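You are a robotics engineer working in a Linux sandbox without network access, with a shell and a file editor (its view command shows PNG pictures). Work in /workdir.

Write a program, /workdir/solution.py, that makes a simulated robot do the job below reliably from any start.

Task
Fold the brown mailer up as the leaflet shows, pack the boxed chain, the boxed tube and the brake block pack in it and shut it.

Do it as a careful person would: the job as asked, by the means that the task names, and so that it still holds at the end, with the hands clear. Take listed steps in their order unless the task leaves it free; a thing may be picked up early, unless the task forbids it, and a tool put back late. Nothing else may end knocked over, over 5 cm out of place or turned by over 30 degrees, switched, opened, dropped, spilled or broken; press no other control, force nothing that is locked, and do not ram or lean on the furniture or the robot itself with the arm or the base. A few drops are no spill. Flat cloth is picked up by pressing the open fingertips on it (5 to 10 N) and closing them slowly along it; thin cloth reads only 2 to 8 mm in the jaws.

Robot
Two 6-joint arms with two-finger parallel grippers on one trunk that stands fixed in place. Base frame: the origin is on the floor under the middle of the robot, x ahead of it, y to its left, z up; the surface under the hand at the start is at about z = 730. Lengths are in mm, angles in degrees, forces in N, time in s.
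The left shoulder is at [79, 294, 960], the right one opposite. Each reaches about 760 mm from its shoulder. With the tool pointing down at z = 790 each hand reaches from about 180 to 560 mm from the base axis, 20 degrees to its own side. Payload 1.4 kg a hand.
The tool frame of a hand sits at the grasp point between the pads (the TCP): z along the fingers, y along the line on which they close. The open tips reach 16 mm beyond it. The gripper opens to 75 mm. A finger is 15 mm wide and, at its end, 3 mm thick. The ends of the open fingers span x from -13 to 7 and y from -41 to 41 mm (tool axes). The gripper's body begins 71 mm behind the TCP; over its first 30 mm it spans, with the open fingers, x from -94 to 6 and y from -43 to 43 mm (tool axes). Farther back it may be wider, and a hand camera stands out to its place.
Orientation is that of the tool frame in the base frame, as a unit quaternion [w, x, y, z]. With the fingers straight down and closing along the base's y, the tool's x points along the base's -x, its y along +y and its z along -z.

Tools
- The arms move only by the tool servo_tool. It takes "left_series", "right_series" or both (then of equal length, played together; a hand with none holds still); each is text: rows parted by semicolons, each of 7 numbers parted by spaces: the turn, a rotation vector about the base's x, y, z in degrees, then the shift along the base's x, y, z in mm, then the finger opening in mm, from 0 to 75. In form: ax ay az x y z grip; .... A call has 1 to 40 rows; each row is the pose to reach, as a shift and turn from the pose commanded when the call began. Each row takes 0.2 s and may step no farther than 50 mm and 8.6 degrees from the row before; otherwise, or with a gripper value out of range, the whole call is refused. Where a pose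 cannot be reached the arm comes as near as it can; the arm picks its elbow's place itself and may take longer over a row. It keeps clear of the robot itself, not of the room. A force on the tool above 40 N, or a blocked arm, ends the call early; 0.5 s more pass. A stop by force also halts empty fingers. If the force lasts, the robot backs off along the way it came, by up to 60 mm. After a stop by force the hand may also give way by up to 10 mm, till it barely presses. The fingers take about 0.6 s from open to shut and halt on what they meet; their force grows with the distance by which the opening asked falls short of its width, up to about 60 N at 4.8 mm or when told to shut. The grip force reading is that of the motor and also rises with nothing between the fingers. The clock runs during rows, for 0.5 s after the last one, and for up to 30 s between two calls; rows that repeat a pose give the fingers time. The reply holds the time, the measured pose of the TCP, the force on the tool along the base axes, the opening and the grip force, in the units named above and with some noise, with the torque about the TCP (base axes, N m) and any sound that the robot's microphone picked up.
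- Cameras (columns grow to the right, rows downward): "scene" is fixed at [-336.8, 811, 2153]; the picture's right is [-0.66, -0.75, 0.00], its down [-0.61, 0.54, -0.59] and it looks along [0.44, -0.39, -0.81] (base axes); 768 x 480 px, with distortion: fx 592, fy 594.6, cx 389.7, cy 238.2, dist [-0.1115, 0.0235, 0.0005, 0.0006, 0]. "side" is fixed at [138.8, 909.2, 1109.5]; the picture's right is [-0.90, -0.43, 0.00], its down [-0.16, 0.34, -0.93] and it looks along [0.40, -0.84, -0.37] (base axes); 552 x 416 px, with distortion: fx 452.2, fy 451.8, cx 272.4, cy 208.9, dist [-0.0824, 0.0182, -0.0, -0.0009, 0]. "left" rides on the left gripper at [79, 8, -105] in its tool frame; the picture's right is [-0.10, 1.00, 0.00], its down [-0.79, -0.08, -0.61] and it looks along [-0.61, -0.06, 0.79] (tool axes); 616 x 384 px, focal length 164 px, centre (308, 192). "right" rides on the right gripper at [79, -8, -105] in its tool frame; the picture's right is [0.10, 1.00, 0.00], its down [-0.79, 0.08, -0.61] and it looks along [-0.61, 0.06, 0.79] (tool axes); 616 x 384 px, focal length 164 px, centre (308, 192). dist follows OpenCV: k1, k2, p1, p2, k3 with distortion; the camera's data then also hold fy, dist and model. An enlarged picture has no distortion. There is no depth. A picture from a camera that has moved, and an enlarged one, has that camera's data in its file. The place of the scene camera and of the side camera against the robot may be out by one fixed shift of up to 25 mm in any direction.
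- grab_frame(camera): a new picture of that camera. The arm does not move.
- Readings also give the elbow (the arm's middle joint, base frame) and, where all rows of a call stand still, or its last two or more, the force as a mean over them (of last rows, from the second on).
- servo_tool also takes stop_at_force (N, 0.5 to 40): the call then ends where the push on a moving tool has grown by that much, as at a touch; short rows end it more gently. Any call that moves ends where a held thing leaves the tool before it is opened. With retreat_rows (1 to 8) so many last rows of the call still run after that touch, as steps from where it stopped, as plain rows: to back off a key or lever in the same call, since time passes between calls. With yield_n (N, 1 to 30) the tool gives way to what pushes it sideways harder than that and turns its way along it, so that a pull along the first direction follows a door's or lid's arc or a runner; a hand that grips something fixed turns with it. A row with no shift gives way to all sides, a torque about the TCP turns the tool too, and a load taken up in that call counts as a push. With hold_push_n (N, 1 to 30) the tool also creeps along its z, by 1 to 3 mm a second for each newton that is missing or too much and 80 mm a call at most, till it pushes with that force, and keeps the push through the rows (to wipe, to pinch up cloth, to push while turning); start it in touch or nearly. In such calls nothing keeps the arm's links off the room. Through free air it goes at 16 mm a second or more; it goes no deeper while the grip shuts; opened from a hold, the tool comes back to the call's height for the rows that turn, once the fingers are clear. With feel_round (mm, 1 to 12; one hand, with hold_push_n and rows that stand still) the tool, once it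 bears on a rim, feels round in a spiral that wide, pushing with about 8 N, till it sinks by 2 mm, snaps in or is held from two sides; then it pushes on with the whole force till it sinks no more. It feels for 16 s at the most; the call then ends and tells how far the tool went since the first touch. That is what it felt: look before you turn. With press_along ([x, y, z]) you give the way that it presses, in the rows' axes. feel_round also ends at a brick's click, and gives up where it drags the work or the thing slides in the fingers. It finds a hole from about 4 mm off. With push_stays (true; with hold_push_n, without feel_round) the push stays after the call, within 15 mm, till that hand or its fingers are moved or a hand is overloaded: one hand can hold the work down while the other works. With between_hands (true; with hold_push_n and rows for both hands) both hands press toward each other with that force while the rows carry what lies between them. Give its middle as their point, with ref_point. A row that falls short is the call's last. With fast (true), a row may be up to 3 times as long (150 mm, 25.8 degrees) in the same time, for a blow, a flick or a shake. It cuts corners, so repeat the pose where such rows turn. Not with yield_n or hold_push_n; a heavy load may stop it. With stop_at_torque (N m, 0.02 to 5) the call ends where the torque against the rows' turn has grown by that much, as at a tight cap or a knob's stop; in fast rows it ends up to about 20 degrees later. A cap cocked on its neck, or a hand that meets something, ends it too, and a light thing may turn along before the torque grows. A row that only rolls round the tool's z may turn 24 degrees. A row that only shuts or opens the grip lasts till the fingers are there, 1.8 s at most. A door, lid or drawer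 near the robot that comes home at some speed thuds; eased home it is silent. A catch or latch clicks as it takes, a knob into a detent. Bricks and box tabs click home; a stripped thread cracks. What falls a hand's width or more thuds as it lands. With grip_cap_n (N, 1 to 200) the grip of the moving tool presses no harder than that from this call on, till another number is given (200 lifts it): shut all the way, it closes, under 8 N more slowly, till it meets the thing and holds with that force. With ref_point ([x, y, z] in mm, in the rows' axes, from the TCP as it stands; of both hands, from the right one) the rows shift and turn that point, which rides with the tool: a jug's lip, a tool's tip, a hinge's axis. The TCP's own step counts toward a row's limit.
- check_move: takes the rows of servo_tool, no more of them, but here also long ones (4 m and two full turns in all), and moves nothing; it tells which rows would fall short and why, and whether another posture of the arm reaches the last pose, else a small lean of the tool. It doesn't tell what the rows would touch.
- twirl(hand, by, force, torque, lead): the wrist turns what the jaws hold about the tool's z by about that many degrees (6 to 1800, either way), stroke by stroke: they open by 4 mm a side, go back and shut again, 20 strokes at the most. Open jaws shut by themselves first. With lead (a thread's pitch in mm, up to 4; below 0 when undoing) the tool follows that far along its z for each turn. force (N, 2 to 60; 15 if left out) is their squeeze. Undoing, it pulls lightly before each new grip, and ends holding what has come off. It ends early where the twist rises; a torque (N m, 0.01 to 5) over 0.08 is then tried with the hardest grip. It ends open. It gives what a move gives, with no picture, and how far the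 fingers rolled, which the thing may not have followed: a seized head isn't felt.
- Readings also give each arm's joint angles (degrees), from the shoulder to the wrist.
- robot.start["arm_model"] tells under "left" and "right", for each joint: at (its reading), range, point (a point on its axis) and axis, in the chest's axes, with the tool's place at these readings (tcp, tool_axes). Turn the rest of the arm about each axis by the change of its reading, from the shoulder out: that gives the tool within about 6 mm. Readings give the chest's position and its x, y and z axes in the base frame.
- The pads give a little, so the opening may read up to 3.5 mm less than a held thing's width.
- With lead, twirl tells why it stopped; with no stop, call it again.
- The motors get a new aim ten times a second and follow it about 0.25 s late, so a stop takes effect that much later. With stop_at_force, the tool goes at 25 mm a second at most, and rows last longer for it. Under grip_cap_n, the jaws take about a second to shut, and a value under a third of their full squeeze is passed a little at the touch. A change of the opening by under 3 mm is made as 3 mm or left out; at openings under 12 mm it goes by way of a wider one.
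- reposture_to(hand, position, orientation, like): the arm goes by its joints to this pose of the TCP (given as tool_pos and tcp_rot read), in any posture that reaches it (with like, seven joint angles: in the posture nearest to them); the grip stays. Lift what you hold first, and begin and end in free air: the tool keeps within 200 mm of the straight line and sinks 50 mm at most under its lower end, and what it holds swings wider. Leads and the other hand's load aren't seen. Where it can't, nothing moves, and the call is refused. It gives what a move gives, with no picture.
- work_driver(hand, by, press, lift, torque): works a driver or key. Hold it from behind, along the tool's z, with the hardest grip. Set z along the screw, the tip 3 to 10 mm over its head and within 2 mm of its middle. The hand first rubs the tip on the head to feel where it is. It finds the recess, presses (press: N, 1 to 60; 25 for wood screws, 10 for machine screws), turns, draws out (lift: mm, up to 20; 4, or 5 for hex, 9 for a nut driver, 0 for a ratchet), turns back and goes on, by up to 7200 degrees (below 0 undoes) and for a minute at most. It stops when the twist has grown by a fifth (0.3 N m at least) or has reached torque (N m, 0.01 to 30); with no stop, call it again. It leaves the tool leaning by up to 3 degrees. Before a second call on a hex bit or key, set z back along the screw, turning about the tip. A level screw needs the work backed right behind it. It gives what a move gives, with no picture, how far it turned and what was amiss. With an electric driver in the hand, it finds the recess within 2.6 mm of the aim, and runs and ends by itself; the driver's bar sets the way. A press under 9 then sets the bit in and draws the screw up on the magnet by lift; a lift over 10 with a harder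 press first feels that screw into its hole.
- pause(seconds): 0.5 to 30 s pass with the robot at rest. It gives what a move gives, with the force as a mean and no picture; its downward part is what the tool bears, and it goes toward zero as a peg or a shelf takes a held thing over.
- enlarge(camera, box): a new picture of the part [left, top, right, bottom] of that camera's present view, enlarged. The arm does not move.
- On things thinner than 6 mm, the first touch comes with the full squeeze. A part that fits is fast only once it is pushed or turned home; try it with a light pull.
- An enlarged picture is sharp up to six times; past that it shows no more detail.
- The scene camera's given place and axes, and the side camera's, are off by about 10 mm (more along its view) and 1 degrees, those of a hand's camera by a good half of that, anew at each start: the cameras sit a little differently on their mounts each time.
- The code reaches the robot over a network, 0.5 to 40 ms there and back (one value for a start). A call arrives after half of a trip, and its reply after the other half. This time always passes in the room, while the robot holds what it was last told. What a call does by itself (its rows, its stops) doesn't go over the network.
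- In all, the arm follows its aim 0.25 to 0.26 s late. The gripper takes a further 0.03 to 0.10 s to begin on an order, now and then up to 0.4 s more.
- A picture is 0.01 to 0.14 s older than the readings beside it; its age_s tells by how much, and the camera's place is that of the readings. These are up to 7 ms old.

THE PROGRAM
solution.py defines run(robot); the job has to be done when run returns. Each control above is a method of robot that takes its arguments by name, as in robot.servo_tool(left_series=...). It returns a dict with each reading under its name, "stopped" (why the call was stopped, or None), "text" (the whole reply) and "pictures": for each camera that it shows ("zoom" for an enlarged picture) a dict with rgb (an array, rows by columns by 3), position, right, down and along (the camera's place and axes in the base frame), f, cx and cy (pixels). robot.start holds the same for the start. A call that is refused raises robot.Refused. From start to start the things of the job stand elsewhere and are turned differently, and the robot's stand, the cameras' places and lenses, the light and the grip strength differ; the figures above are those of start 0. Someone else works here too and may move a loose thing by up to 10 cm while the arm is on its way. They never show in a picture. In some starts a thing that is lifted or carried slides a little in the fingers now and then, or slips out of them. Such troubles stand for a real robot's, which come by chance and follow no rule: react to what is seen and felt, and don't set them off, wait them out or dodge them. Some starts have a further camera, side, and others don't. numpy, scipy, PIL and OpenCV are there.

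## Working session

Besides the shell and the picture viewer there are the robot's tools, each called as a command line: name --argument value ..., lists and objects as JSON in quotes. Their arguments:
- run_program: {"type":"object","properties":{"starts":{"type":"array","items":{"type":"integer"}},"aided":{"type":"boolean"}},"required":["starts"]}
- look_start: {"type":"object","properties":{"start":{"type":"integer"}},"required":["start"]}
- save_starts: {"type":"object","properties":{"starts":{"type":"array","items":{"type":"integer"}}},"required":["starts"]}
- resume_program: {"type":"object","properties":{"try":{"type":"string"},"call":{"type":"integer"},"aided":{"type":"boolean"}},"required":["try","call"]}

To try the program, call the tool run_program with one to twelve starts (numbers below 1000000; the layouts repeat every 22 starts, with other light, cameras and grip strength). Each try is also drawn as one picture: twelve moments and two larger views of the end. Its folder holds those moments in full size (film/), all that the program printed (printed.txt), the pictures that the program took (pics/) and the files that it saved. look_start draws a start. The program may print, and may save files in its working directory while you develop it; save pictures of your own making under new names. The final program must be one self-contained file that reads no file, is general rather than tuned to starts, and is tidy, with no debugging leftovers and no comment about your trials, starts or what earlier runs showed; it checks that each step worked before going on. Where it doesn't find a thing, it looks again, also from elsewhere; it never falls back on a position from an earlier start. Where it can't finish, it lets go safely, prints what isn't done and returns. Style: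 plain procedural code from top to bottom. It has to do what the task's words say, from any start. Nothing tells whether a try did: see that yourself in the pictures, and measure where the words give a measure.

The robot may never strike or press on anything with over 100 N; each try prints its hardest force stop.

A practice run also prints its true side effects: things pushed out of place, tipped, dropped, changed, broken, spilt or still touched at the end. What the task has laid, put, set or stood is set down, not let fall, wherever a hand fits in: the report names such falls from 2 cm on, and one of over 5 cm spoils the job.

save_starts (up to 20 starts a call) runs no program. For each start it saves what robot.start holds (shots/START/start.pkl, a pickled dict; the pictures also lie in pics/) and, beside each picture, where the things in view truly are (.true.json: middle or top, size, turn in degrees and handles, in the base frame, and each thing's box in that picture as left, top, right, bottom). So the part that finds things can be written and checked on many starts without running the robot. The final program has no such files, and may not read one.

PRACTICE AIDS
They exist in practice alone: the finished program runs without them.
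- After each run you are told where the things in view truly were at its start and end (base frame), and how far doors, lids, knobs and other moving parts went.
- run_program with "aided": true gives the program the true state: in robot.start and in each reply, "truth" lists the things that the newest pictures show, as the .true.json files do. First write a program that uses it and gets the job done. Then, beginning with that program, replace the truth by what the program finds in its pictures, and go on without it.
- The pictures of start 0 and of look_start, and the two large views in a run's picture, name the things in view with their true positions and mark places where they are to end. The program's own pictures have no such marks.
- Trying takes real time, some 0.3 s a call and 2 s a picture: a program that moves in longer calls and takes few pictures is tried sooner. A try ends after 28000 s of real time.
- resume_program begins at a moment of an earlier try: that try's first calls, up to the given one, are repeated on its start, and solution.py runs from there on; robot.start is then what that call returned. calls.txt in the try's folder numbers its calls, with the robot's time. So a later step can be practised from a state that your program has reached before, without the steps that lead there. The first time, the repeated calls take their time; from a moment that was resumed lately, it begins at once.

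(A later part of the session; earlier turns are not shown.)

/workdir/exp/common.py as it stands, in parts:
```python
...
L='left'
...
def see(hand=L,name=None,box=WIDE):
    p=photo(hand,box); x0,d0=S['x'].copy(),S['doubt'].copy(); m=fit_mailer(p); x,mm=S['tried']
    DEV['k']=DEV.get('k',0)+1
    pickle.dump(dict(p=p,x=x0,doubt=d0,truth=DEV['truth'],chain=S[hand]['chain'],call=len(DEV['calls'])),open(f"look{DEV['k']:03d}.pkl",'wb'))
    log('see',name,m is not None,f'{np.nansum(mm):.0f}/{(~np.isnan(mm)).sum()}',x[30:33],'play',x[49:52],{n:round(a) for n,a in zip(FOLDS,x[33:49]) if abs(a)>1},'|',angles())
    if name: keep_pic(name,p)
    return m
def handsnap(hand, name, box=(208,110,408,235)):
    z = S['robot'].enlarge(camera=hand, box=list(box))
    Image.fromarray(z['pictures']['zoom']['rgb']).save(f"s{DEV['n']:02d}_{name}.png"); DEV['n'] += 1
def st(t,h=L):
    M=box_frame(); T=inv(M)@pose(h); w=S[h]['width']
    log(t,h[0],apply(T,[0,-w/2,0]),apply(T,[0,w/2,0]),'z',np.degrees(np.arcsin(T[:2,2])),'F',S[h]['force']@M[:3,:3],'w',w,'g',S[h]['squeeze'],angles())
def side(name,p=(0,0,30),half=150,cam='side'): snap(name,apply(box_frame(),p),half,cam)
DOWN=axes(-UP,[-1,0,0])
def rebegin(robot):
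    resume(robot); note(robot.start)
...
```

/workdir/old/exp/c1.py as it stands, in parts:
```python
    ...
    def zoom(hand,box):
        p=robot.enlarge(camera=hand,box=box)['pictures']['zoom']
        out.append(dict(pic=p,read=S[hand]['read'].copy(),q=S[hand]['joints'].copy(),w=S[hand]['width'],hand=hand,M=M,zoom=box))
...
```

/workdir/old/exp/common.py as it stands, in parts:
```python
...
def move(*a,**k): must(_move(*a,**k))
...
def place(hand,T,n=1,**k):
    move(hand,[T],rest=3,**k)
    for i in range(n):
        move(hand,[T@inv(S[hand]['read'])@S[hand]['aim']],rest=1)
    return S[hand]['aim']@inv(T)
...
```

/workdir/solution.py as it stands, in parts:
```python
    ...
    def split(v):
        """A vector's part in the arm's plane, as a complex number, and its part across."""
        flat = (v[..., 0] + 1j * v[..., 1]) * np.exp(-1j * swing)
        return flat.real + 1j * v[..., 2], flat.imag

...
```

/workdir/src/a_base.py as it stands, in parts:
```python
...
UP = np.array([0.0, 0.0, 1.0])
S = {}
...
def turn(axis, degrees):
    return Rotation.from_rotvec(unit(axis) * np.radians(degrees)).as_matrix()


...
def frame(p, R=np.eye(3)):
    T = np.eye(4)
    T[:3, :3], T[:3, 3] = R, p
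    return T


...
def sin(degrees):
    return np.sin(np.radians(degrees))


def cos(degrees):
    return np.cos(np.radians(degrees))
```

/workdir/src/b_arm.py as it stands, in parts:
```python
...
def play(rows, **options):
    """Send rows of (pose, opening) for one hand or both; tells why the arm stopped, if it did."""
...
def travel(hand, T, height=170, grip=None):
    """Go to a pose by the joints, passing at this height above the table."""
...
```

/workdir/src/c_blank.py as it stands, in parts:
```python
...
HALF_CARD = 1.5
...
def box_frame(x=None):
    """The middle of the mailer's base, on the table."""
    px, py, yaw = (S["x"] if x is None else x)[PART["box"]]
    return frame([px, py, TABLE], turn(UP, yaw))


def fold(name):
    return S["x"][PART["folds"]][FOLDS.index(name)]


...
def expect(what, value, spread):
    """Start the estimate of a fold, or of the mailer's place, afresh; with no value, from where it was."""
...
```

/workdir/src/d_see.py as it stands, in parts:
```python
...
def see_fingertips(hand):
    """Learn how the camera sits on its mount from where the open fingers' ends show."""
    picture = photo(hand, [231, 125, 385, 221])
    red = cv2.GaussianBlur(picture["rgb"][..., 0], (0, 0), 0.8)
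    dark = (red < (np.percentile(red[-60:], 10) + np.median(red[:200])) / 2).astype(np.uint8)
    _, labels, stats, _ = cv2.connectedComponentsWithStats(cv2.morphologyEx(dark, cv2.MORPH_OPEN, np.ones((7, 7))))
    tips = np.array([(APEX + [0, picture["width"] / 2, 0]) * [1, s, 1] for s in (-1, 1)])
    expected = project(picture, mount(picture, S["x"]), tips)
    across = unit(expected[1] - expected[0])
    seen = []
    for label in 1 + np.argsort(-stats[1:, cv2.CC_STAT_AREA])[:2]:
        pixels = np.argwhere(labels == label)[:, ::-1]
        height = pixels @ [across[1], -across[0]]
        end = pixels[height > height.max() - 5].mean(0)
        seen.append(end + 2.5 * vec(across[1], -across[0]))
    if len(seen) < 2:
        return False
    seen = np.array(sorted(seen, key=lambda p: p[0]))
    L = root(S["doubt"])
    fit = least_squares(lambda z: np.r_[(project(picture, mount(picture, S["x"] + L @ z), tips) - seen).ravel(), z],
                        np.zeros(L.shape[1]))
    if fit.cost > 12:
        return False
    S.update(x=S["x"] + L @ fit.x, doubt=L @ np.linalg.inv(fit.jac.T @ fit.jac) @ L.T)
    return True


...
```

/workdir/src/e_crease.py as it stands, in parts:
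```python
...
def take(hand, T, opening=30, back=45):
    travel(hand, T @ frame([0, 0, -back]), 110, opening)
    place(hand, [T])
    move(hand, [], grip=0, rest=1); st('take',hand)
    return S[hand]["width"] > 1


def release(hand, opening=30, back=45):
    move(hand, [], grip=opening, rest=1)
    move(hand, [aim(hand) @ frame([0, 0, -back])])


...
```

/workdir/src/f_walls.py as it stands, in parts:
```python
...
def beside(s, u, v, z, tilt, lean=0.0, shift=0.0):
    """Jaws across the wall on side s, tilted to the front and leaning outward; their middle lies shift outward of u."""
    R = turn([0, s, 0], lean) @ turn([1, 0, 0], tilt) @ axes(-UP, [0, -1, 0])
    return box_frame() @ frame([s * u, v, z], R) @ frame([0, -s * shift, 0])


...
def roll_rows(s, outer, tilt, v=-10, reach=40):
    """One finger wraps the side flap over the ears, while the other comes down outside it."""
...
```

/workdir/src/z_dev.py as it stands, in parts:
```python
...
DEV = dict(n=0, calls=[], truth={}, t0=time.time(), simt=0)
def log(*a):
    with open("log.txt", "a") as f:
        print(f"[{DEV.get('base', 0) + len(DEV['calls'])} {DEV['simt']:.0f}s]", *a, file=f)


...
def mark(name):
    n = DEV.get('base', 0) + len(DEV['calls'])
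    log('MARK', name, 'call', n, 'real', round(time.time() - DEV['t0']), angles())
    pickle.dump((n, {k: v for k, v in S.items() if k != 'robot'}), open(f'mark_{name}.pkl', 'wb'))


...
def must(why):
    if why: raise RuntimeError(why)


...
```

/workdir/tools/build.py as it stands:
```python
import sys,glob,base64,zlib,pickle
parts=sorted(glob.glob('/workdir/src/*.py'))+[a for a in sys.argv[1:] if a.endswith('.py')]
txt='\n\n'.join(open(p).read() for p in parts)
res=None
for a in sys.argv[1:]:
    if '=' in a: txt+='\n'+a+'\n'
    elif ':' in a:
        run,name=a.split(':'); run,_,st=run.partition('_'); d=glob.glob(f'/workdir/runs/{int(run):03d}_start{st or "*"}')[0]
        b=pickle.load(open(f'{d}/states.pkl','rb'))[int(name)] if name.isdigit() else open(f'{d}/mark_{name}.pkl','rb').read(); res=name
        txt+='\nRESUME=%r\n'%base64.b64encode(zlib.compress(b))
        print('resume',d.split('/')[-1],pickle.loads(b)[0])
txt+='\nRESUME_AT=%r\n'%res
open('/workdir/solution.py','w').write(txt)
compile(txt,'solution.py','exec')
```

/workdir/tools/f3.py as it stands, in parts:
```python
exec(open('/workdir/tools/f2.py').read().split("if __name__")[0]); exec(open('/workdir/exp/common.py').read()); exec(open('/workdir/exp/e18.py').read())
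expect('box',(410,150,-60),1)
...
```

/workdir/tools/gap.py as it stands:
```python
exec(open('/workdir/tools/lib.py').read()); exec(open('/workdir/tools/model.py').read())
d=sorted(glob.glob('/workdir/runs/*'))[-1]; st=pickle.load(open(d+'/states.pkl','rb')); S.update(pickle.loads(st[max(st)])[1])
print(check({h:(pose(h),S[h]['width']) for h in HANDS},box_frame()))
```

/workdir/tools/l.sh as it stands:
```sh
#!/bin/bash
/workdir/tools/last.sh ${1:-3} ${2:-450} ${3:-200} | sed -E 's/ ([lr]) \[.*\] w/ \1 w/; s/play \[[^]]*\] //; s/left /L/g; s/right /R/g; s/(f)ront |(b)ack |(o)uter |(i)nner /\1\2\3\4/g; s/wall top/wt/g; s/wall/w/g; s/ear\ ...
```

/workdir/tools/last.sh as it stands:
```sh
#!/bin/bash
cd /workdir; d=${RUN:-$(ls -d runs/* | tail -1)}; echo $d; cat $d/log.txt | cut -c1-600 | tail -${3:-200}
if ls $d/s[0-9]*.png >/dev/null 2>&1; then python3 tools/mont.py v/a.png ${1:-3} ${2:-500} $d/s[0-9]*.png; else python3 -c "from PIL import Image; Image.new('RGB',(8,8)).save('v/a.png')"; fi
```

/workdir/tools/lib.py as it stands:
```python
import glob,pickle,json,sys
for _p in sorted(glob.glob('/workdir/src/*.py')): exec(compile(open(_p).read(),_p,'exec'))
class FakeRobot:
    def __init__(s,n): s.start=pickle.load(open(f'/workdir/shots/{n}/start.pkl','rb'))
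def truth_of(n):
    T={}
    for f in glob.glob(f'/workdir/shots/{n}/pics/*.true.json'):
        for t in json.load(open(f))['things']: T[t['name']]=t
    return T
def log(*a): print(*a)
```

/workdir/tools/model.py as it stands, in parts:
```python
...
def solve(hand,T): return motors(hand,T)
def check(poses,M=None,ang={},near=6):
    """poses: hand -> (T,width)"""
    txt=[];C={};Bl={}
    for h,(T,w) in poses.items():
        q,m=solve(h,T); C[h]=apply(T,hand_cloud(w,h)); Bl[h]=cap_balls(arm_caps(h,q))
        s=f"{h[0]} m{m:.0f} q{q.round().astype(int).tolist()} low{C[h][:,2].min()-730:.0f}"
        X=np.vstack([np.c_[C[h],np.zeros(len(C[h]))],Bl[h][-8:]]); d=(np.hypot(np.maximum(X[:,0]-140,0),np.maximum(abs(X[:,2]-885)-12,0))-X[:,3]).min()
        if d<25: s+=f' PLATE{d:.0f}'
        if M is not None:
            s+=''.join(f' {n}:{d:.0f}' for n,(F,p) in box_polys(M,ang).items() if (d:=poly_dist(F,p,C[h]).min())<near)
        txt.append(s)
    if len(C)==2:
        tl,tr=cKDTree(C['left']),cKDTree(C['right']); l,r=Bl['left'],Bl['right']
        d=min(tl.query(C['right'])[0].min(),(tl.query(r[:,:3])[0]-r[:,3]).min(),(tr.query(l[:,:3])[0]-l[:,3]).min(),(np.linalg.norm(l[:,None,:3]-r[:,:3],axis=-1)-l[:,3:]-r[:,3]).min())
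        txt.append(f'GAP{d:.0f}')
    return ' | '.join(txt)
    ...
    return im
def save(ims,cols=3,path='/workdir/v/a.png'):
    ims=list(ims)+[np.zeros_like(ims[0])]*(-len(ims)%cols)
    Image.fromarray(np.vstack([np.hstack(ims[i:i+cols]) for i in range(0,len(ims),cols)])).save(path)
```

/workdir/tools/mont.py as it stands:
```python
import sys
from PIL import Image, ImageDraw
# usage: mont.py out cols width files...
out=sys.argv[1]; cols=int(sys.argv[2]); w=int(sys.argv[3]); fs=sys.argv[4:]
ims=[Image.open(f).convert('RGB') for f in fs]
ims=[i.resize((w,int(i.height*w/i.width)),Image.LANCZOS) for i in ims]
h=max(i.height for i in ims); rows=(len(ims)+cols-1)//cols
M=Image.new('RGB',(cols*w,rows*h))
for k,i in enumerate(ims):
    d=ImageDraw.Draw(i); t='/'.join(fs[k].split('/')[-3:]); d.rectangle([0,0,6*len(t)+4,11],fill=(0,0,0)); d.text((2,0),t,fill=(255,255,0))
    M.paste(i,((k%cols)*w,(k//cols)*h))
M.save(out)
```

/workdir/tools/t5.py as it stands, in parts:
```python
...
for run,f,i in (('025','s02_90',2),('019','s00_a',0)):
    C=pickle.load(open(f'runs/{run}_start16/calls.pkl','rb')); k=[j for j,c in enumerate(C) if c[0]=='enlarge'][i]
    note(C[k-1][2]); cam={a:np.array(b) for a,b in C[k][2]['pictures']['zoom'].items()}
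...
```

View /workdir/v/a.png

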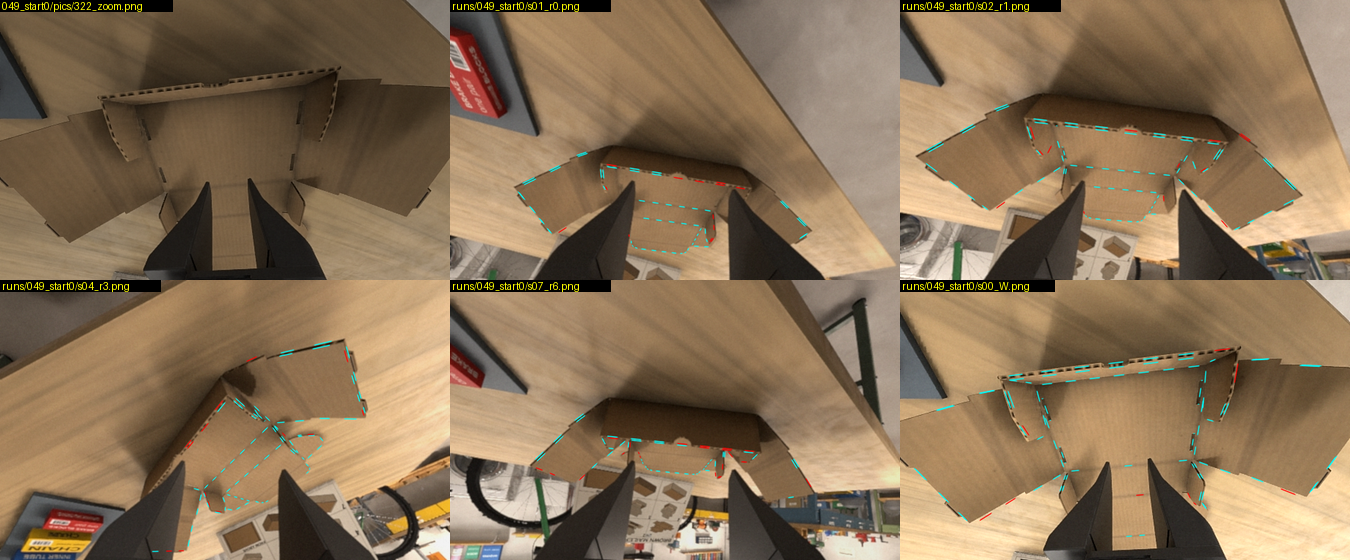

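```bash
cd /workdir; cat >> exp/common.py <<'E'
R='right'
def park(h):
    s=1 if h==L else -1
    travel(h,frame([290,s*400,930],turn(UP,s*20)@DOWN),190)
E
cat >> src/f_walls.py <<'E'


def by_back_ear(s, wall, height, reach, tilt):
    """Holding a back ear by its faces, with the back wall at this angle."""
    return beside(s, 95, 59 + height * cos(wall) - reach * sin(wall), HALF_CARD + height * sin(wall) + reach * cos(wall),
                  tilt + wall)
E
cat > exp/e19.py <<'E'
def main(robot):
    rebegin(robot)
    travel(R,frame([330,-40,900],turn(UP,40)@DOWN),150); move(R,[],rest=2); log('tips',see_fingertips(R)); log(S['x'][15:30])
    G=lambda a: by_back_ear(-1,a,40,35,-25)
    H=lambda a: by_back_ear(1,a,32,43,-50)
    take(L,G(0),24)
    move(L,[G(a) for a in np.linspace(0,80,17)],speed=80,rest=2); st('BW'); side('bw',(0,0,70),190)
    expect('back wall',80,6); expect('lid',0,4); expect('box',None,[4,4,3])
    travel(R,H(80)@frame([0,0,-70]),150,30); move(R,[],rest=2); see(R,'r')
    mark('raised')
    a=fold('back wall'); place(R,[H(a)]); move(R,[],grip=0,rest=1); st('took',R)
    release(L,24,70); st('rel',R)
    place(R,[H(91)]); st('91',R); side('held',(0,0,70),190)
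    expect('back wall',90,4); expect('box',None,[4,4,3])
    move(L,[beside(-1,80,-30,125,20)],rest=2); see(L,'l')
    mark('held')
    rows=roll_rows(-1,fold('left outer wall'),28); B=box_frame()
    T=rows[0][0]; move(L,[frame(-35*B[:3,0]+45*UP)@T,frame(-35*B[:3,0])@T],grip=0); move(L,[T],speed=60)
    for i,j in ((0,8),(8,13),(13,19),(19,24),(24,28),(28,32)):
        must(play({L:[r for r in rows[i:j]]+[rows[j-1]]})); st(f'roll{j}'); side(f'roll{j}',(-90,0,55),90)
    mark('rolled')
    move(L,[beside(-1,95,-10,24,28)],grip=4,rest=3); st('squeezed'); side('sq',(-90,0,55),90); log(DEV['last']['text'][-300:])
    move(L,[],grip=30,rest=3); st('open'); handsnap(L,'open')
E
python3 tools/build.py exp/common.py exp/e19.py 49:rcal
```

```text
resume 049_start0 289
```

resume_program --try "049_start0" --call 289 --aided true

```text
start 0: the program ran to its end; ended at 679 s after 3 calls; force stops 0; side effects: none; picture: runs/050_start0/film.png
truly, at the start (base frame, mm): brown mailer middle [407.0, 270.0, 731.0], turned -61.0 degrees; boxed chain middle [454.0, -181.0, 749.0], turned -156.0 degrees; brown mailer inside top [410.0, 272.0, 733.0], turned -61.0 degrees; boxed tube middle [486.0, -257.0, 755.0], turned -159.0 degrees; brake block pack middle [424.0, -111.0, 748.0], turned -157.0 degrees; brown mailer front wall middle [329.0, 226.0, 731.0], turned to 0.0 degrees (shut 90.0, open 0.0); brown mailer right front ear middle [389.0, 121.0, 731.0], turned to -0.0 degrees (shut 90.0, open 0.0); bicycle spares board middle [455.0, -183.0, 734.0], turned -157.0 degrees; brown mailer right outer wall middle [470.0, 157.0, 731.0], turned to -0.0 degrees (shut 90.0, open 0.0); brown mailer left front ear middle [271.0, 333.0, 731.0], turned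 to -0.0 degrees (shut 90.0, open 0.0); brown mailer right wall top middle [486.0, 127.0, 731.0], turned to 0.0 degrees (shut 90.0, open 0.0); brown mailer back wall middle [485.0, 313.0, 731.0], turned to -0.0 degrees (shut 90.0, open 0.0); brown mailer right inner wall middle [502.0, 98.0, 731.0], turned to 0.0 degrees (shut 90.0, open 0.0); brown mailer left outer wall middle [344.0, 382.0, 731.0], turned to -0.0 degrees (shut 90.0, open 0.0); brown mailer right back ear middle [543.0, 207.0, 731.0], turned to 0.0 degrees (shut 90.0, open 0.0); brown mailer left wall top middle [328.0, 412.0, 731.0], turned to 0.0 degrees (shut 90.0, open 0.0)
truly, at the end (base frame, mm): brown mailer middle [417.0, 155.0, 732.0], turned -60.0 degrees; boxed chain middle [454.0, -181.0, 749.0], turned -156.0 degrees; brown mailer inside top [421.0, 157.0, 733.0], turned -60.0 degrees; boxed tube middle [486.0, -257.0, 755.0], turned -159.0 degrees; brake block pack middle [424.0, -111.0, 748.0], turned -157.0 degrees; brown mailer left inner wall middle [338.0, 295.0, 806.0], turned to 6.8 degrees (shut 90.0, open 0.0); brown mailer right front ear middle [430.0, 51.0, 766.0], turned to 86.0 degrees (shut 90.0, open 0.0); brown mailer right inner wall middle [497.0, 14.0, 806.0], turned to 4.6 degrees (shut 90.0, open 0.0); brown mailer left wall top middle [347.0, 278.0, 779.0], turned to 1.2 degrees (shut 90.0, open 0.0); brown mailer right wall top middle [487.0, 32.0, 779.0], turned to 1.1 degrees (shut 90.0, open 0.0); brown mailer front wall middle [360.0, 123.0, 761.0], turned to 77.3 degrees (shut 90.0, open 0.0); brown mailer right outer wall middle [476.0, 51.0, 754.0], turned to 47.7 degrees (shut 90.0, open 0.0); brown mailer left outer wall middle [359.0, 258.0, 754.0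], turned to 47.5 degrees (shut 90.0, open 0.0); brown mailer left front ear middle [336.0, 218.0, 766.0], turned to 88.9 degrees (shut 90.0, open 0.0); bicycle spares board middle [455.0, -183.0, 734.0], turned -157.0 degrees; brown mailer left back ear middle [447.0, 281.0, 758.0], turned to 89.5 degrees (shut 90.0, open 0.0)
truly, parts that move: brown mailer front wall turns from 90 (shut) to 0 (open) degrees: 0 at the start, 0 to 78.5 on the way, 77.3 at the end; brown mailer right front ear turns from 90 (shut) to 0 (open) degrees: -0 at the start, -0 to 88.7 on the way, 86 at the end; brown mailer right outer wall turns from 90 (shut) to 0 (open) degrees: -0 at the start, -0 to 50.4 on the way, 47.7 at the end; brown mailer left front ear turns from 90 (shut) to 0 (open) degrees: -0 at the start, -0 to 88.9 on the way, 88.9 at the end; brown mailer right wall top turns from 90 (shut) to 0 (open) degrees: 0 at the start, 0 to 1.4 on the way, 1.1 at the end; brown mailer back wall turns from 90 (shut) to 0 (open) degrees: -0 at the start, -0 to 0.2 on the way, -0 at the end; brown mailer right inner wall turns from 90 (shut) to 0 (open) degrees: 0 at the start, 0 to 4.8 on the way, 4.6 at the end; brown mailer left outer wall turns from 90 (shut) to 0 (open) degrees: -0 at the start, -0 to 47.8 on the way, 47.5 at the end
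```

```bash
cd /workdir; tools/l.sh 4 380 40
```

```text
runs/050_start0
[292 679s] tips False
[292 679s] [ 0.1  1.1 -0.8  1.   0.  -3.2 -6.2 -3.4 -0.1 -0.1 -0.7 -0.6 -1.7 -1.7 -1.3]
[292 679s]   File "solution.py", line 910, in main
    take(L,G(0),24)
  File "solution.py", line 651, in take
    travel(hand, T @ frame([0, 0, -back]), 110, opening)
  File "solution.py", line 263, in travel
    raise RuntimeError(why)
RuntimeError:the Lhand does not reach [462. 292. 807.] [ -5.  83.  14. 105.  83.  22.]
[292 679s] real time 59.66650748252869
```

View /workdir/v/a.png

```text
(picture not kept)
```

```bash
cd /workdir; cat > tools/dry.py <<'E'
# dry run of solution.py: perfect tracking, no pictures; prints min joint room / hand gap for each play() that is tight
import sys,pickle,traceback,types
g={'__name__':'sol'}; exec(compile(open('/workdir/solution.py').read(),'solution.py','exec'),g); exec(open('/workdir/tools/model.py').read().replace('def check(','def mcheck(').replace('def save(','def msave('),g)
np=g['np']; S=g['S']; V='-v' in sys.argv
class Fake:
    start=pickle.load(open('/workdir/shots/0/start.pkl','rb'))
    def pause(s,seconds): return {}
def play(rows,**o):
    fs=[f for f in traceback.extract_stack() if f.filename=='solution.py']; where='>'.join(f.name for f in fs[1:3])+':'+str(fs[0].lineno-g['main'].__code__.co_firstlineno)
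    for h,P in rows.items():
        q,room=g['motors'](h,[T for T,_ in P]); i=room.argmin(); other=[k for k in g['HANDS'] if k!=h][0]
        if room[i]<5: print(where,h,'ROOM',round(room[i]),f'row {i}/{len(P)}',P[i][0][:3,3].round(),q[i].round())
        idx=sorted(set(list(range(0,len(P),4))+[len(P)-1]))
        cs=[g['mcheck']({h:P[j],other:rows[other][j] if other in rows else (g['aim'](other),S[other]['grip'])}) for j in idx]
        gap=[int(c.split('GAP')[1]) for c in cs]
        if min(gap)<25: print(where,h,'GAP',min(gap),'row',idx[np.argmin(gap)],len(P))
        if any('PLATE' in c for c in cs): print(where,[c for c in cs if 'PLATE' in c][0])
        if V: print(where,g['mcheck']({h:P[-1]},g['box_frame']()))
    for h,P in rows.items():
        q=g['motors'](h,P[-1][0])[0]; S[h].update(sent=q,joints=q,grip=P[-1][1],width=max(P[-1][1],2.2))
nop=lambda *a,**k:True
g.update(play=play,see=nop,snap=nop,handsnap=nop,see_fingertips=nop,st=nop,mark=nop,log=lambda *a:None,rebegin=lambda r:g['resume'](r))
g['DEV']['last']={'text':''}
g['main'](Fake()); print('dry ok')
E
python3 tools/dry.py; python3 tools/mont.py v/a.png 2 500 runs/049_start0/pics/326_zoom.png $(ls runs/050_start0/pics/*zoom.png | tail -1)
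```

```text
take>travel:5 left ROOM -18 row 16/17 [462. 292. 807.] [ -5.  83.  14. 105.  83.  22.]
take>place:5 left ROOM -6 row 0/5 [457. 288. 787.] [-4. 76. 32. 94. 83. 22.]
take>place:5 left ROOM 0 row 0/2 [453. 283. 766.] [-4. 75. 39. 88. 83. 23.]
take>move:5 left ROOM 0 row 0/1 [453. 283. 766.] [-4. 75. 39. 88. 83. 23.]
move:6 left ROOM 0 row 0/19 [453. 283. 766.] [-4. 75. 39. 88. 83. 23.]
move:17 left ROOM 2 row 6/7 [306. 320. 814.] [-15. -14. 160.   1.  82.  22.]
move:17 l m2 q[-15, -14, 160, 1, 82, 22] low80 PLATE14 | r m57 q[44, 49, 89, 1, 100, 14] low29 | GAP232
move:17 left ROOM 2 row 0/3 [312. 310. 814.] [-12. -14. 160.  -0.  84.  25.]
move:17 l m2 q[-12, -14, 160, 0, 84, 25] low80 PLATE20 | r m57 q[44, 49, 89, 1, 100, 14] low29 | GAP220
:19 left ROOM 4 row 0/9 [323. 290. 814.] [ -5. -11. 158.  -2.  88.  30.]
dry ok
```

View /workdir/v/a.png

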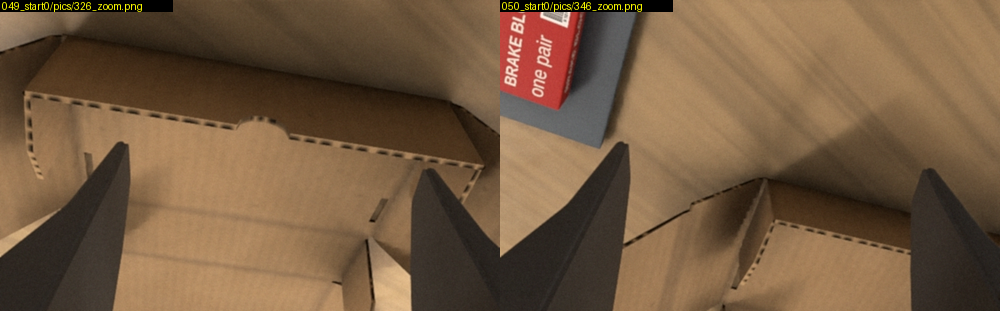

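```bash
cd /workdir; python3 - <<'E'
import re
p='src/d_see.py'; t=open(p).read()
t=t.replace('''    red = cv2.GaussianBlur(picture["rgb"][..., 0], (0, 0), 0.8)
    dark = (red < (np.percentile(red[-60:], 10) + np.median(red[:200])) / 2).astype(np.uint8)
''','''    red, _, blue = cv2.split(cv2.GaussianBlur(picture["rgb"].astype(np.float32), (0, 0), 0.8))
    grey = cv2.blur(red - blue, (3, 3)) < 0.62 * np.median((red - blue)[:200])
    dark = (grey & (red < (np.percentile(red[-60:], 10) + np.median(red[:200])) / 2)).astype(np.uint8)
''')
open(p,'w').write(t)
p='exp/e19.py'; t=open(p).read()
t=t.replace("40,35,-25","38,35,-17").replace("take(L,G(0),24)","take(L,G(0),24,32)").replace("(0,80,17)","(0,74,17)").replace("'back wall',80","'back wall',74").replace("H(80)","H(74)").replace("frame([330,-40,900],turn(UP,40)@DOWN)","frame([330,-40,850],turn(UP,0)@DOWN)").replace("-35*B","-15*B")
open(p,'w').write(t)
E
python3 tools/build.py exp/common.py exp/e19.py 49:rcal; python3 tools/dry.py
```

```text
resume 049_start0 289
take>travel:5 left ROOM 1 row 11/13 [459. 287. 842.] [-3. 60. 48. 87. 86. 25.]
move:17 left ROOM 3 row 5/6 [316. 303. 814.] [ -9. -13. 159.  -1.  85.  27.]
move:17 l m6 q[-9, -18, 156, 8, 85, 27] low103 PLATE24 | r m57 q[44, 49, 89, 1, 100, 14] low29 | GAP214
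move:17 left ROOM 3 row 0/2 [320. 296. 814.] [ -7. -12. 159.  -1.  87.  29.]
:19 left ROOM 4 row 0/9 [323. 290. 814.] [ -5. -11. 158.  -2.  88.  30.]
dry ok
```

resume_program --try "049_start0" --call 289 --aided true

```text
start 0: the program ran to its end; ended at 694 s after 13 calls; force stops 0; side effects: spares mailer left back ear is still touched; picture: runs/051_start0/film.png
truly, at the start (base frame, mm): brown mailer middle [407.0, 270.0, 731.0], turned -61.0 degrees; boxed chain middle [454.0, -181.0, 749.0], turned -156.0 degrees; brown mailer inside top [410.0, 272.0, 733.0], turned -61.0 degrees; boxed tube middle [486.0, -257.0, 755.0], turned -159.0 degrees; brake block pack middle [424.0, -111.0, 748.0], turned -157.0 degrees; brown mailer front wall middle [329.0, 226.0, 731.0], turned to 0.0 degrees (shut 90.0, open 0.0); brown mailer right front ear middle [389.0, 121.0, 731.0], turned to -0.0 degrees (shut 90.0, open 0.0); bicycle spares board middle [455.0, -183.0, 734.0], turned -157.0 degrees; brown mailer right outer wall middle [470.0, 157.0, 731.0], turned to -0.0 degrees (shut 90.0, open 0.0); brown mailer left front ear middle [271.0, 333.0, 731.0], turned to -0.0 degrees (shut 90.0, open 0.0); brown mailer right wall top middle [486.0, 127.0, 731.0], turned to 0.0 degrees (shut 90.0, open 0.0); brown mailer back wall middle [485.0, 313.0, 731.0], turned to -0.0 degrees (shut 90.0, open 0.0); brown mailer right inner wall middle [502.0, 98.0, 731.0], turned to 0.0 degrees (shut 90.0, open 0.0); brown mailer left outer wall middle [344.0, 382.0, 731.0], turned to -0.0 degrees (shut 90.0, open 0.0); brown mailer right back ear middle [543.0, 207.0, 731.0], turned to 0.0 degrees (shut 90.0, open 0.0); brown mailer left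 wall top middle [328.0, 412.0, 731.0], turned to 0.0 degrees (shut 90.0, open 0.0)
truly, at the end (base frame, mm): brown mailer middle [417.0, 154.0, 733.0], turned -60.0 degrees; boxed chain middle [454.0, -181.0, 749.0], turned -156.0 degrees; brown mailer inside top [420.0, 156.0, 734.0], turned -60.0 degrees; boxed tube middle [486.0, -257.0, 755.0], turned -159.0 degrees; brake block pack middle [424.0, -111.0, 748.0], turned -157.0 degrees; brown mailer left back ear middle [406.0, 257.0, 769.0], turned to 89.8 degrees (shut 90.0, open 0.0); brown mailer left outer wall middle [357.0, 257.0, 755.0], turned to 47.4 degrees (shut 90.0, open 0.0); brown mailer left wall top middle [345.0, 276.0, 780.0], turned to 1.2 degrees (shut 90.0, open 0.0); brown mailer left front ear middle [334.0, 216.0, 766.0], turned to 88.9 degrees (shut 90.0, open 0.0); brown mailer left inner wall middle [335.0, 293.0, 807.0], turned to 6.7 degrees (shut 90.0, open 0.0); brown mailer right inner wall middle [496.0, 12.0, 807.0], turned to 4.6 degrees (shut 90.0, open 0.0); brown mailer left lid wing middle [440.0, 293.0, 849.0], turned to 5.2 degrees (shut 90.0, open 0.0); brown mailer right wall top middle [487.0, 30.0, 780.0], turned to 1.1 degrees (shut 90.0, open 0.0); brown mailer right front ear middle [430.0, 50.0, 766.0], turned to 86.0 degrees (shut 90.0, open 0.0); brown mailer right lid wing middle [550.0, 104.0, 849.0], turned to 1.2 degrees (shut 90.0, open 0.0); brown mailer right back ear middle [500.0, 93.0, 769.0], turned to 92.8 degrees (shut 90.0, open 0.0)
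truly, parts that move: brown mailer front wall turns from 90 (shut) to 0 (open) degrees: 0 at the start, 0 to 77.3 on the way, 77.3 at the end; brown mailer right front ear turns from 90 (shut) to 0 (open) degrees: -0 at the start, -0 to 86 on the way, 86 at the end; brown mailer right outer wall turns from 90 (shut) to 0 (open) degrees: -0 at the start, -0 to 47.7 on the way, 47.7 at the end; brown mailer left front ear turns from 90 (shut) to 0 (open) degrees: -0 at the start, -0 to 88.9 on the way, 88.9 at the end; brown mailer right wall top turns from 90 (shut) to 0 (open) degrees: 0 at the start, 0 to 1.1 on the way, 1.1 at the end; brown mailer back wall turns from 90 (shut) to 0 (open) degrees: -0 at the start, -0 to 73 on the way, 73 at the end; brown mailer right inner wall turns from 90 (shut) to 0 (open) degrees: 0 at the start, 0 to 4.6 on the way, 4.6 at the end; brown mailer left outer wall turns from 90 (shut) to 0 (open) degrees: -0 at the start, -0 to 47.5 on the way, 47.4 at the end
```

```bash
cd /workdir; tools/l.sh 4 380 40
```

```text
runs/051_start0
[292 679s] tips False
[292 679s] [ 0.1  1.1 -0.8  1.   0.  -3.2 -6.2 -3.4 -0.1 -0.1 -0.7 -0.6 -1.7 -1.7 -1.3]
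[296 686s] take l w 2.0 g 60.0 M418,155,731,-60,t0 LBE=90 LFE=89 LIW=7 LLW=5 LOW=48 RBE=93 RFE=86 RIW=5
[297 690s] BW l w 2.0 g 60.1 M417,154,733,-60,t1 BW=73 FW=77 LBE=90 LFE=89 LIW=7 LLW=5 LOW=47 RFE=86 RIW=5
[302 694s] see r True 72/90 [410.4 149.4 -59.4] {fw:79, bw:70, lid:4, Lfe:89, Lbe:91, Low:48, Lwt:3, Liw:5, Llid wing:4, Rfe:88, Rbe:93, Row:49, Rwt:2, Riw:4} | M417,154,733,-60,t1 LBE=90 LFE=89 LIW=7 LLW=5 LOW=47 RBE=93 RFE=86 RIW=5
[302 694s] MARK raised call 302 real 28 M417,154,733,-60,t1 LBE=90 LFE=89 LIW=7 LLW=5 LOW=47 RBE=93 RFE=86 RIW=5
[302 694s]   File "solution.py", line 916, in main
    a=fold(bw); place(R,[H(a)]); move(R,[],grip=0,rest=1); st(took,R)
  File "solution.py", line 240, in place
    move(hand, poses, rest=3, **options)
  File "solution.py", line 235, in move
    raise RuntimeError(why)
RuntimeError:the Rhand does not reach [484.  83. 776.] [42. 74. 28. 57. 94. 14.]
[302 694s] real time 27.597010374069214
```

View /workdir/v/a.png

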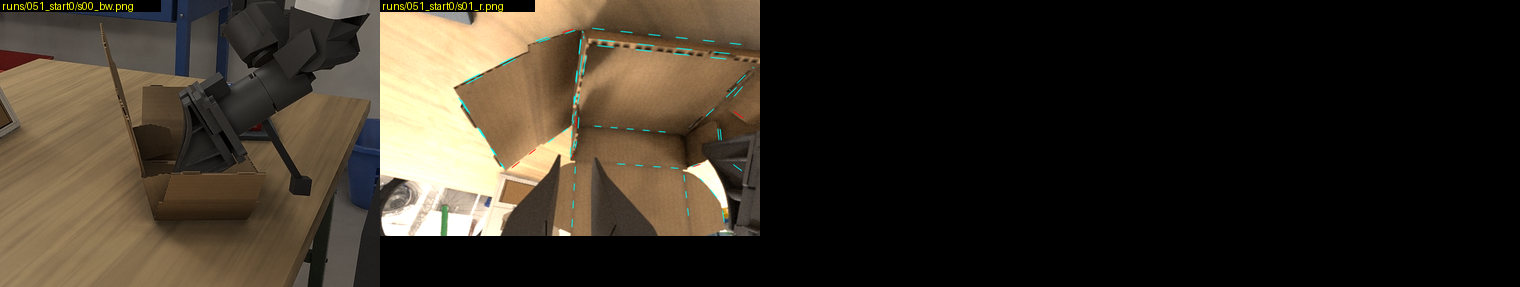

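```bash
cd /workdir; cat > /tmp/t.py <<'E'
exec(open('/workdir/tools/lib.py').read())
from PIL import Image
np.set_printoptions(precision=1,suppress=True)
d='/workdir/runs/051_start0'; st=pickle.load(open(d+'/states.pkl','rb')); S.update(pickle.loads(st[291])[1])
calls=pickle.load(open(d+'/calls.pkl','rb')); z=[c for c in calls if c[0]=='enlarge'][0][2]['pictures']['zoom']
f=sorted(glob.glob(d+'/pics/*zoom.png')); print(f); z['rgb']=np.array(Image.open(f[1]).convert('RGB'))
class Rb:
    def enlarge(s,**k): return {'pictures':{'zoom':z}}
S['robot']=Rb()
src=open('/workdir/src/d_see.py').read().replace('    if fit.cost > 12:','    print(seen,expected,fit.cost,(L@fit.x)[15:30],np.sqrt(np.diag(S["doubt"]))[15:30])\n    if fit.cost > 12:'); exec(src)
print(see_fingertips('right')); print(S['x'][:15])
E
python3 /tmp/t.py
```

```text
['/workdir/runs/051_start0/pics/344_zoom.png', '/workdir/runs/051_start0/pics/347_zoom.png', '/workdir/runs/051_start0/pics/354_zoom.png', '/workdir/runs/051_start0/pics/357_zoom.png']
[[152.6  37.3]
 [611.9 128.6]] [[150.2 151.6]
 [525.6 187.9]] 956.1020017954432 [  0.7  -2.3   0.7   1.1  -0.6   4.2 -25.3  -5.8  11.4   0.4   1.7  -3.8  -9.1 -12.1 -10.6] [0.4 0.4 0.5 0.4 0.2 0.5 0.7 1.2 1.2 0.2 0.3 0.4 3.6 2.7 2.1]
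False
[-1.  -0.1  0.7  0.3 -3.1  0.1 -3.  -3.4 -2.9 -0.5 -0.3 -0.2  2.2  1.5  1.9]
```

```bash
cd /workdir; python3 - <<'E'
p='src/d_see.py'; t=open(p).read()
t=t.replace('''    _, labels, stats, _ = cv2.connectedComponentsWithStats(cv2.morphologyEx(dark, cv2.MORPH_OPEN, np.ones((7, 7))))
''','''    labels = cv2.connectedComponents(cv2.morphologyEx(dark, cv2.MORPH_OPEN, np.ones((7, 7))))[1]
''')
t=t.replace('''    for label in 1 + np.argsort(-stats[1:, cv2.CC_STAT_AREA])[:2]:
        pixels = np.argwhere(labels == label)[:, ::-1]
''','''    for corner in (labels[-50:, :110], labels[-50:, -110:]):
        if not corner.any():
            return False
        pixels = np.argwhere(labels == np.bincount(corner[corner > 0]).argmax())[:, ::-1]
''')
t=t.replace('''    if len(seen) < 2:
        return False
    seen = np.array(sorted(seen, key=lambda p: p[0]))
''','')
open(p,'w').write(t)
p='exp/e19.py'; t=open(p).read()
t=t.replace("32,43,-50","34,43,-43")
open(p,'w').write(t)
E
python3 /tmp/t.py; python3 tools/build.py exp/common.py exp/e19.py 49:rcal; python3 tools/dry.py | tail -1
```

```text
['/workdir/runs/051_start0/pics/344_zoom.png', '/workdir/runs/051_start0/pics/347_zoom.png', '/workdir/runs/051_start0/pics/354_zoom.png', '/workdir/runs/051_start0/pics/357_zoom.png']
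[array([152.6,  37.3]), array([611.9, 128.6])] [[150.2 151.6]
 [525.6 187.9]] 956.1020017954432 [  0.7  -2.3   0.7   1.1  -0.6   4.2 -25.3  -5.8  11.4   0.4   1.7  -3.8  -9.1 -12.1 -10.6] [0.4 0.4 0.5 0.4 0.2 0.5 0.7 1.2 1.2 0.2 0.3 0.4 3.6 2.7 2.1]
False
[-1.  -0.1  0.7  0.3 -3.1  0.1 -3.  -3.4 -2.9 -0.5 -0.3 -0.2  2.2  1.5  1.9]
resume 049_start0 289
dry ok
```

resume_program --try "049_start0" --call 289 --aided true

```text
start 0: the program ran to its end; ended at 723 s after 41 calls; force stops 0; side effects: spares mailer right back ear is still touched; spares mailer left side is still touched; picture: runs/052_start0/film.png
truly, at the start (base frame, mm): brown mailer middle [407.0, 270.0, 731.0], turned -61.0 degrees; boxed chain middle [454.0, -181.0, 749.0], turned -156.0 degrees; brown mailer inside top [410.0, 272.0, 733.0], turned -61.0 degrees; boxed tube middle [486.0, -257.0, 755.0], turned -159.0 degrees; brake block pack middle [424.0, -111.0, 748.0], turned -157.0 degrees; brown mailer front wall middle [329.0, 226.0, 731.0], turned to 0.0 degrees (shut 90.0, open 0.0); brown mailer right front ear middle [389.0, 121.0, 731.0], turned to -0.0 degrees (shut 90.0, open 0.0); bicycle spares board middle [455.0, -183.0, 734.0], turned -157.0 degrees; brown mailer right outer wall middle [470.0, 157.0, 731.0], turned to -0.0 degrees (shut 90.0, open 0.0); brown mailer left front ear middle [271.0, 333.0, 731.0], turned to -0.0 degrees (shut 90.0, open 0.0); brown mailer right wall top middle [486.0, 127.0, 731.0], turned to 0.0 degrees (shut 90.0, open 0.0); brown mailer back wall middle [485.0, 313.0, 731.0], turned to -0.0 degrees (shut 90.0, open 0.0); brown mailer right inner wall middle [502.0, 98.0, 731.0], turned to 0.0 degrees (shut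 90.0, open 0.0); brown mailer left outer wall middle [344.0, 382.0, 731.0], turned to -0.0 degrees (shut 90.0, open 0.0); brown mailer right back ear middle [543.0, 207.0, 731.0], turned to 0.0 degrees (shut 90.0, open 0.0); brown mailer left wall top middle [328.0, 412.0, 731.0], turned to 0.0 degrees (shut 90.0, open 0.0)
truly, at the end (base frame, mm): brown mailer middle [419.0, 152.0, 732.0], turned -61.0 degrees; boxed chain middle [454.0, -181.0, 749.0], turned -156.0 degrees; brown mailer inside top [423.0, 154.0, 733.0], turned -61.0 degrees; brake block pack middle [424.0, -111.0, 748.0], turned -157.0 degrees; brown mailer left front ear middle [337.0, 218.0, 766.0], turned to 85.7 degrees (shut 90.0, open 0.0); brown mailer left outer wall middle [360.0, 260.0, 751.0], turned to 38.4 degrees (shut 90.0, open 0.0); brown mailer right outer wall middle [476.0, 48.0, 754.0], turned to 47.3 degrees (shut 90.0, open 0.0); brown mailer right back ear middle [493.0, 84.0, 760.0], turned to 88.4 degrees (shut 90.0, open 0.0); brown mailer right front ear middle [431.0, 48.0, 766.0], turned to 86.0 degrees (shut 90.0, open 0.0); brown mailer right wall top middle [487.0, 28.0, 779.0], turned to 1.1 degrees (shut 90.0, open 0.0); brown mailer left back ear middle [401.0, 251.0, 760.0], turned to 89.9 degrees (shut 90.0, open 0.0); brown mailer left wall top middle [347.0, 283.0, 772.0], turned to 1.7 degrees (shut 90.0, open 0.0); brown mailer right inner wall middle [497.0, 10.0, 806.0], turned to 4.6 degrees (shut 90.0, open 0.0); brown mailer left inner wall middle [339.0, 297.0, 801.0], turned to 23.3 degrees (shut 90.0, open 0.0); brown mailer right lid wing middle [518.0, 82.0, 852.0], turned to 1.2 degrees (shut 90.0, open 0.0); brown mailer front wall middle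 [361.0, 121.0, 761.0], turned to 77.6 degrees (shut 90.0, open 0.0)
truly, parts that move: brown mailer front wall turns from 90 (shut) to 0 (open) degrees: 0 at the start, 0 to 77.6 on the way, 77.6 at the end; brown mailer right front ear turns from 90 (shut) to 0 (open) degrees: -0 at the start, -0 to 86 on the way, 86 at the end; brown mailer right outer wall turns from 90 (shut) to 0 (open) degrees: -0 at the start, -0 to 47.7 on the way, 47.3 at the end; brown mailer left front ear turns from 90 (shut) to 0 (open) degrees: -0 at the start, -0 to 88.9 on the way, 85.7 at the end; brown mailer right wall top turns from 90 (shut) to 0 (open) degrees: 0 at the start, 0 to 1.1 on the way, 1.1 at the end; brown mailer back wall turns from 90 (shut) to 0 (open) degrees: -0 at the start, -0 to 92.3 on the way, 92.3 at the end; brown mailer right inner wall turns from 90 (shut) to 0 (open) degrees: 0 at the start, 0 to 4.6 on the way, 4.6 at the end; brown mailer left outer wall turns from 90 (shut) to 0 (open) degrees: -0 at the start, -0 to 47.5 on the way, 38.4 at the end
```

```bash
cd /workdir; tools/l.sh 4 380 40
```

```text
runs/052_start0
[292 679s] tips False
[292 679s] [ 0.1  1.1 -0.8  1.   0.  -3.2 -6.2 -3.4 -0.1 -0.1 -0.7 -0.6 -1.7 -1.7 -1.3]
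[296 686s] take l w 2.0 g 60.0 M419,155,732,-60,t0 LBE=90 LFE=89 LIW=7 LLW=5 LOW=48 RBE=93 RFE=86 RIW=5
[297 690s] BW l w 2.0 g 60.2 M417,153,732,-60,t1 BW=73 FW=77 LBE=90 LFE=89 LIW=7 LLW=5 LOW=47 RFE=86 RIW=5
[302 693s] see r True 65/91 [410.2 149.6 -59.4] {fw:79, bw:71, lid:2, Lfe:89, Lbe:91, Low:48, Lwt:3, Liw:5, Llid wing:4, Rfe:88, Rbe:93, Row:49, Rwt:1, Riw:4} | M417,153,732,-60,t1 LBE=90 LFE=89 LIW=7 LLW=5 LOW=47 RBE=93 RFE=86 RIW=5 ROW=47
[302 693s] MARK raised call 302 real 27 M417,153,732,-60,t1 LBE=90 LFE=89 LIW=7 LLW=5 LOW=47 RBE=93 RFE=86 RIW=5 ROW=47
[305 697s] took r w 2.0 g 60.1 M417,154,732,-60,t1 LBE=90 LFE=89 LIW=7 LOW=47 RBE=89 RFE=86 RIW=5 ROW=47
[307 699s] rel r w 2.0 g 59.9 M416,154,732,-60,t1 LBE=90 LFE=89 LIW=7 LOW=47 RBE=89 RFE=86 RIW=5 ROW=47
[309 702s] 91 r w 2.0 g 60.7 M420,157,734,-61,t2 LBE=90 LFE=89 LIW=7 LOW=47 RBE=88 RFE=86 RIW=5 ROW=47
[312 705s] see l True 50/74 [413.7 153.3 -60.3] {fw:79, bw:91, lid:3, Lfe:89, Lbe:91, Low:49, Liw:7, Llid wing:4, Rfe:88, Rbe:93, Row:49, Rwt:1, Riw:4} | M420,157,734,-61,t2 BW=92 LFE=89 LIW=7 LLW=5 RBE=88 RFE=86 RIW=5 ROW=47
[312 705s] MARK held call 312 real 51 M420,157,734,-61,t2 BW=92 LFE=89 LIW=7 LLW=5 RBE=88 RFE=86 RIW=5 ROW=47
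[315 710s] roll8 l w 23.7 g 0.8 M421,150,732,-61,t1 LFE=89 LIW=51 LLW=5 LOW=40 LWT=14 RBE=89 RFE=86 RIW=5 ROW=47
[317 712s] roll13 l w 59.5 g 0.0 M420,152,732,-61,t1 LFE=89 LIW=23 LLW=5 LOW=40 LWT=2 RBE=88 RFE=86 RIW=5 ROW=47
[319 714s] roll19 l w 59.5 g 0.0 M419,152,732,-61,t1 LBE=90 LFE=89 LIW=23 LLW=5 LOW=40 LWT=2 RBE=88 RFE=86 RIW=5 ROW=47
[321 716s] roll24 l w 59.5 g 0.1 M419,152,732,-61,t0 LBE=90 LFE=89 LIW=23 LOW=40 LWT=2 RBE=88 RFE=86 RIW=5 ROW=47
[323 718s] roll28 l w 36.7 g 0.0 M419,152,732,-61,t0 LBE=90 LFE=89 LIW=23 LOW=40 LWT=2 RBE=88 RFE=86 RIW=5 ROW=47
[325 720s] roll32 l w 16.9 g 0.0 M419,152,732,-61,t0 LBE=90 LFE=89 LIW=23 LOW=40 LWT=2 RBE=88 RFE=86 RIW=5 ROW=47
[326 720s] MARK rolled call 326 real 85 M419,152,732,-61,t0 LBE=90 LFE=89 LIW=23 LOW=40 LWT=2 RBE=88 RFE=86 RIW=5 ROW=47
[327 721s] squeezed l w 3.9 g 0.7 M419,152,732,-61,t0 LBE=90 LFE=86 LIW=23 LOW=40 LWT=2 RBE=88 RFE=86 RIW=5 ROW=47
[328 721s] 3.97 times; it has an f, cx and cy of its own
[329 723s] open l w 29.9 g 0.0 M419,152,732,-61,t0 LBE=90 LFE=86 LIW=23 LOW=38 LWT=2 RBE=88 RFE=86 RIW=5 ROW=47
[330 723s] real time 92.38523125648499
```

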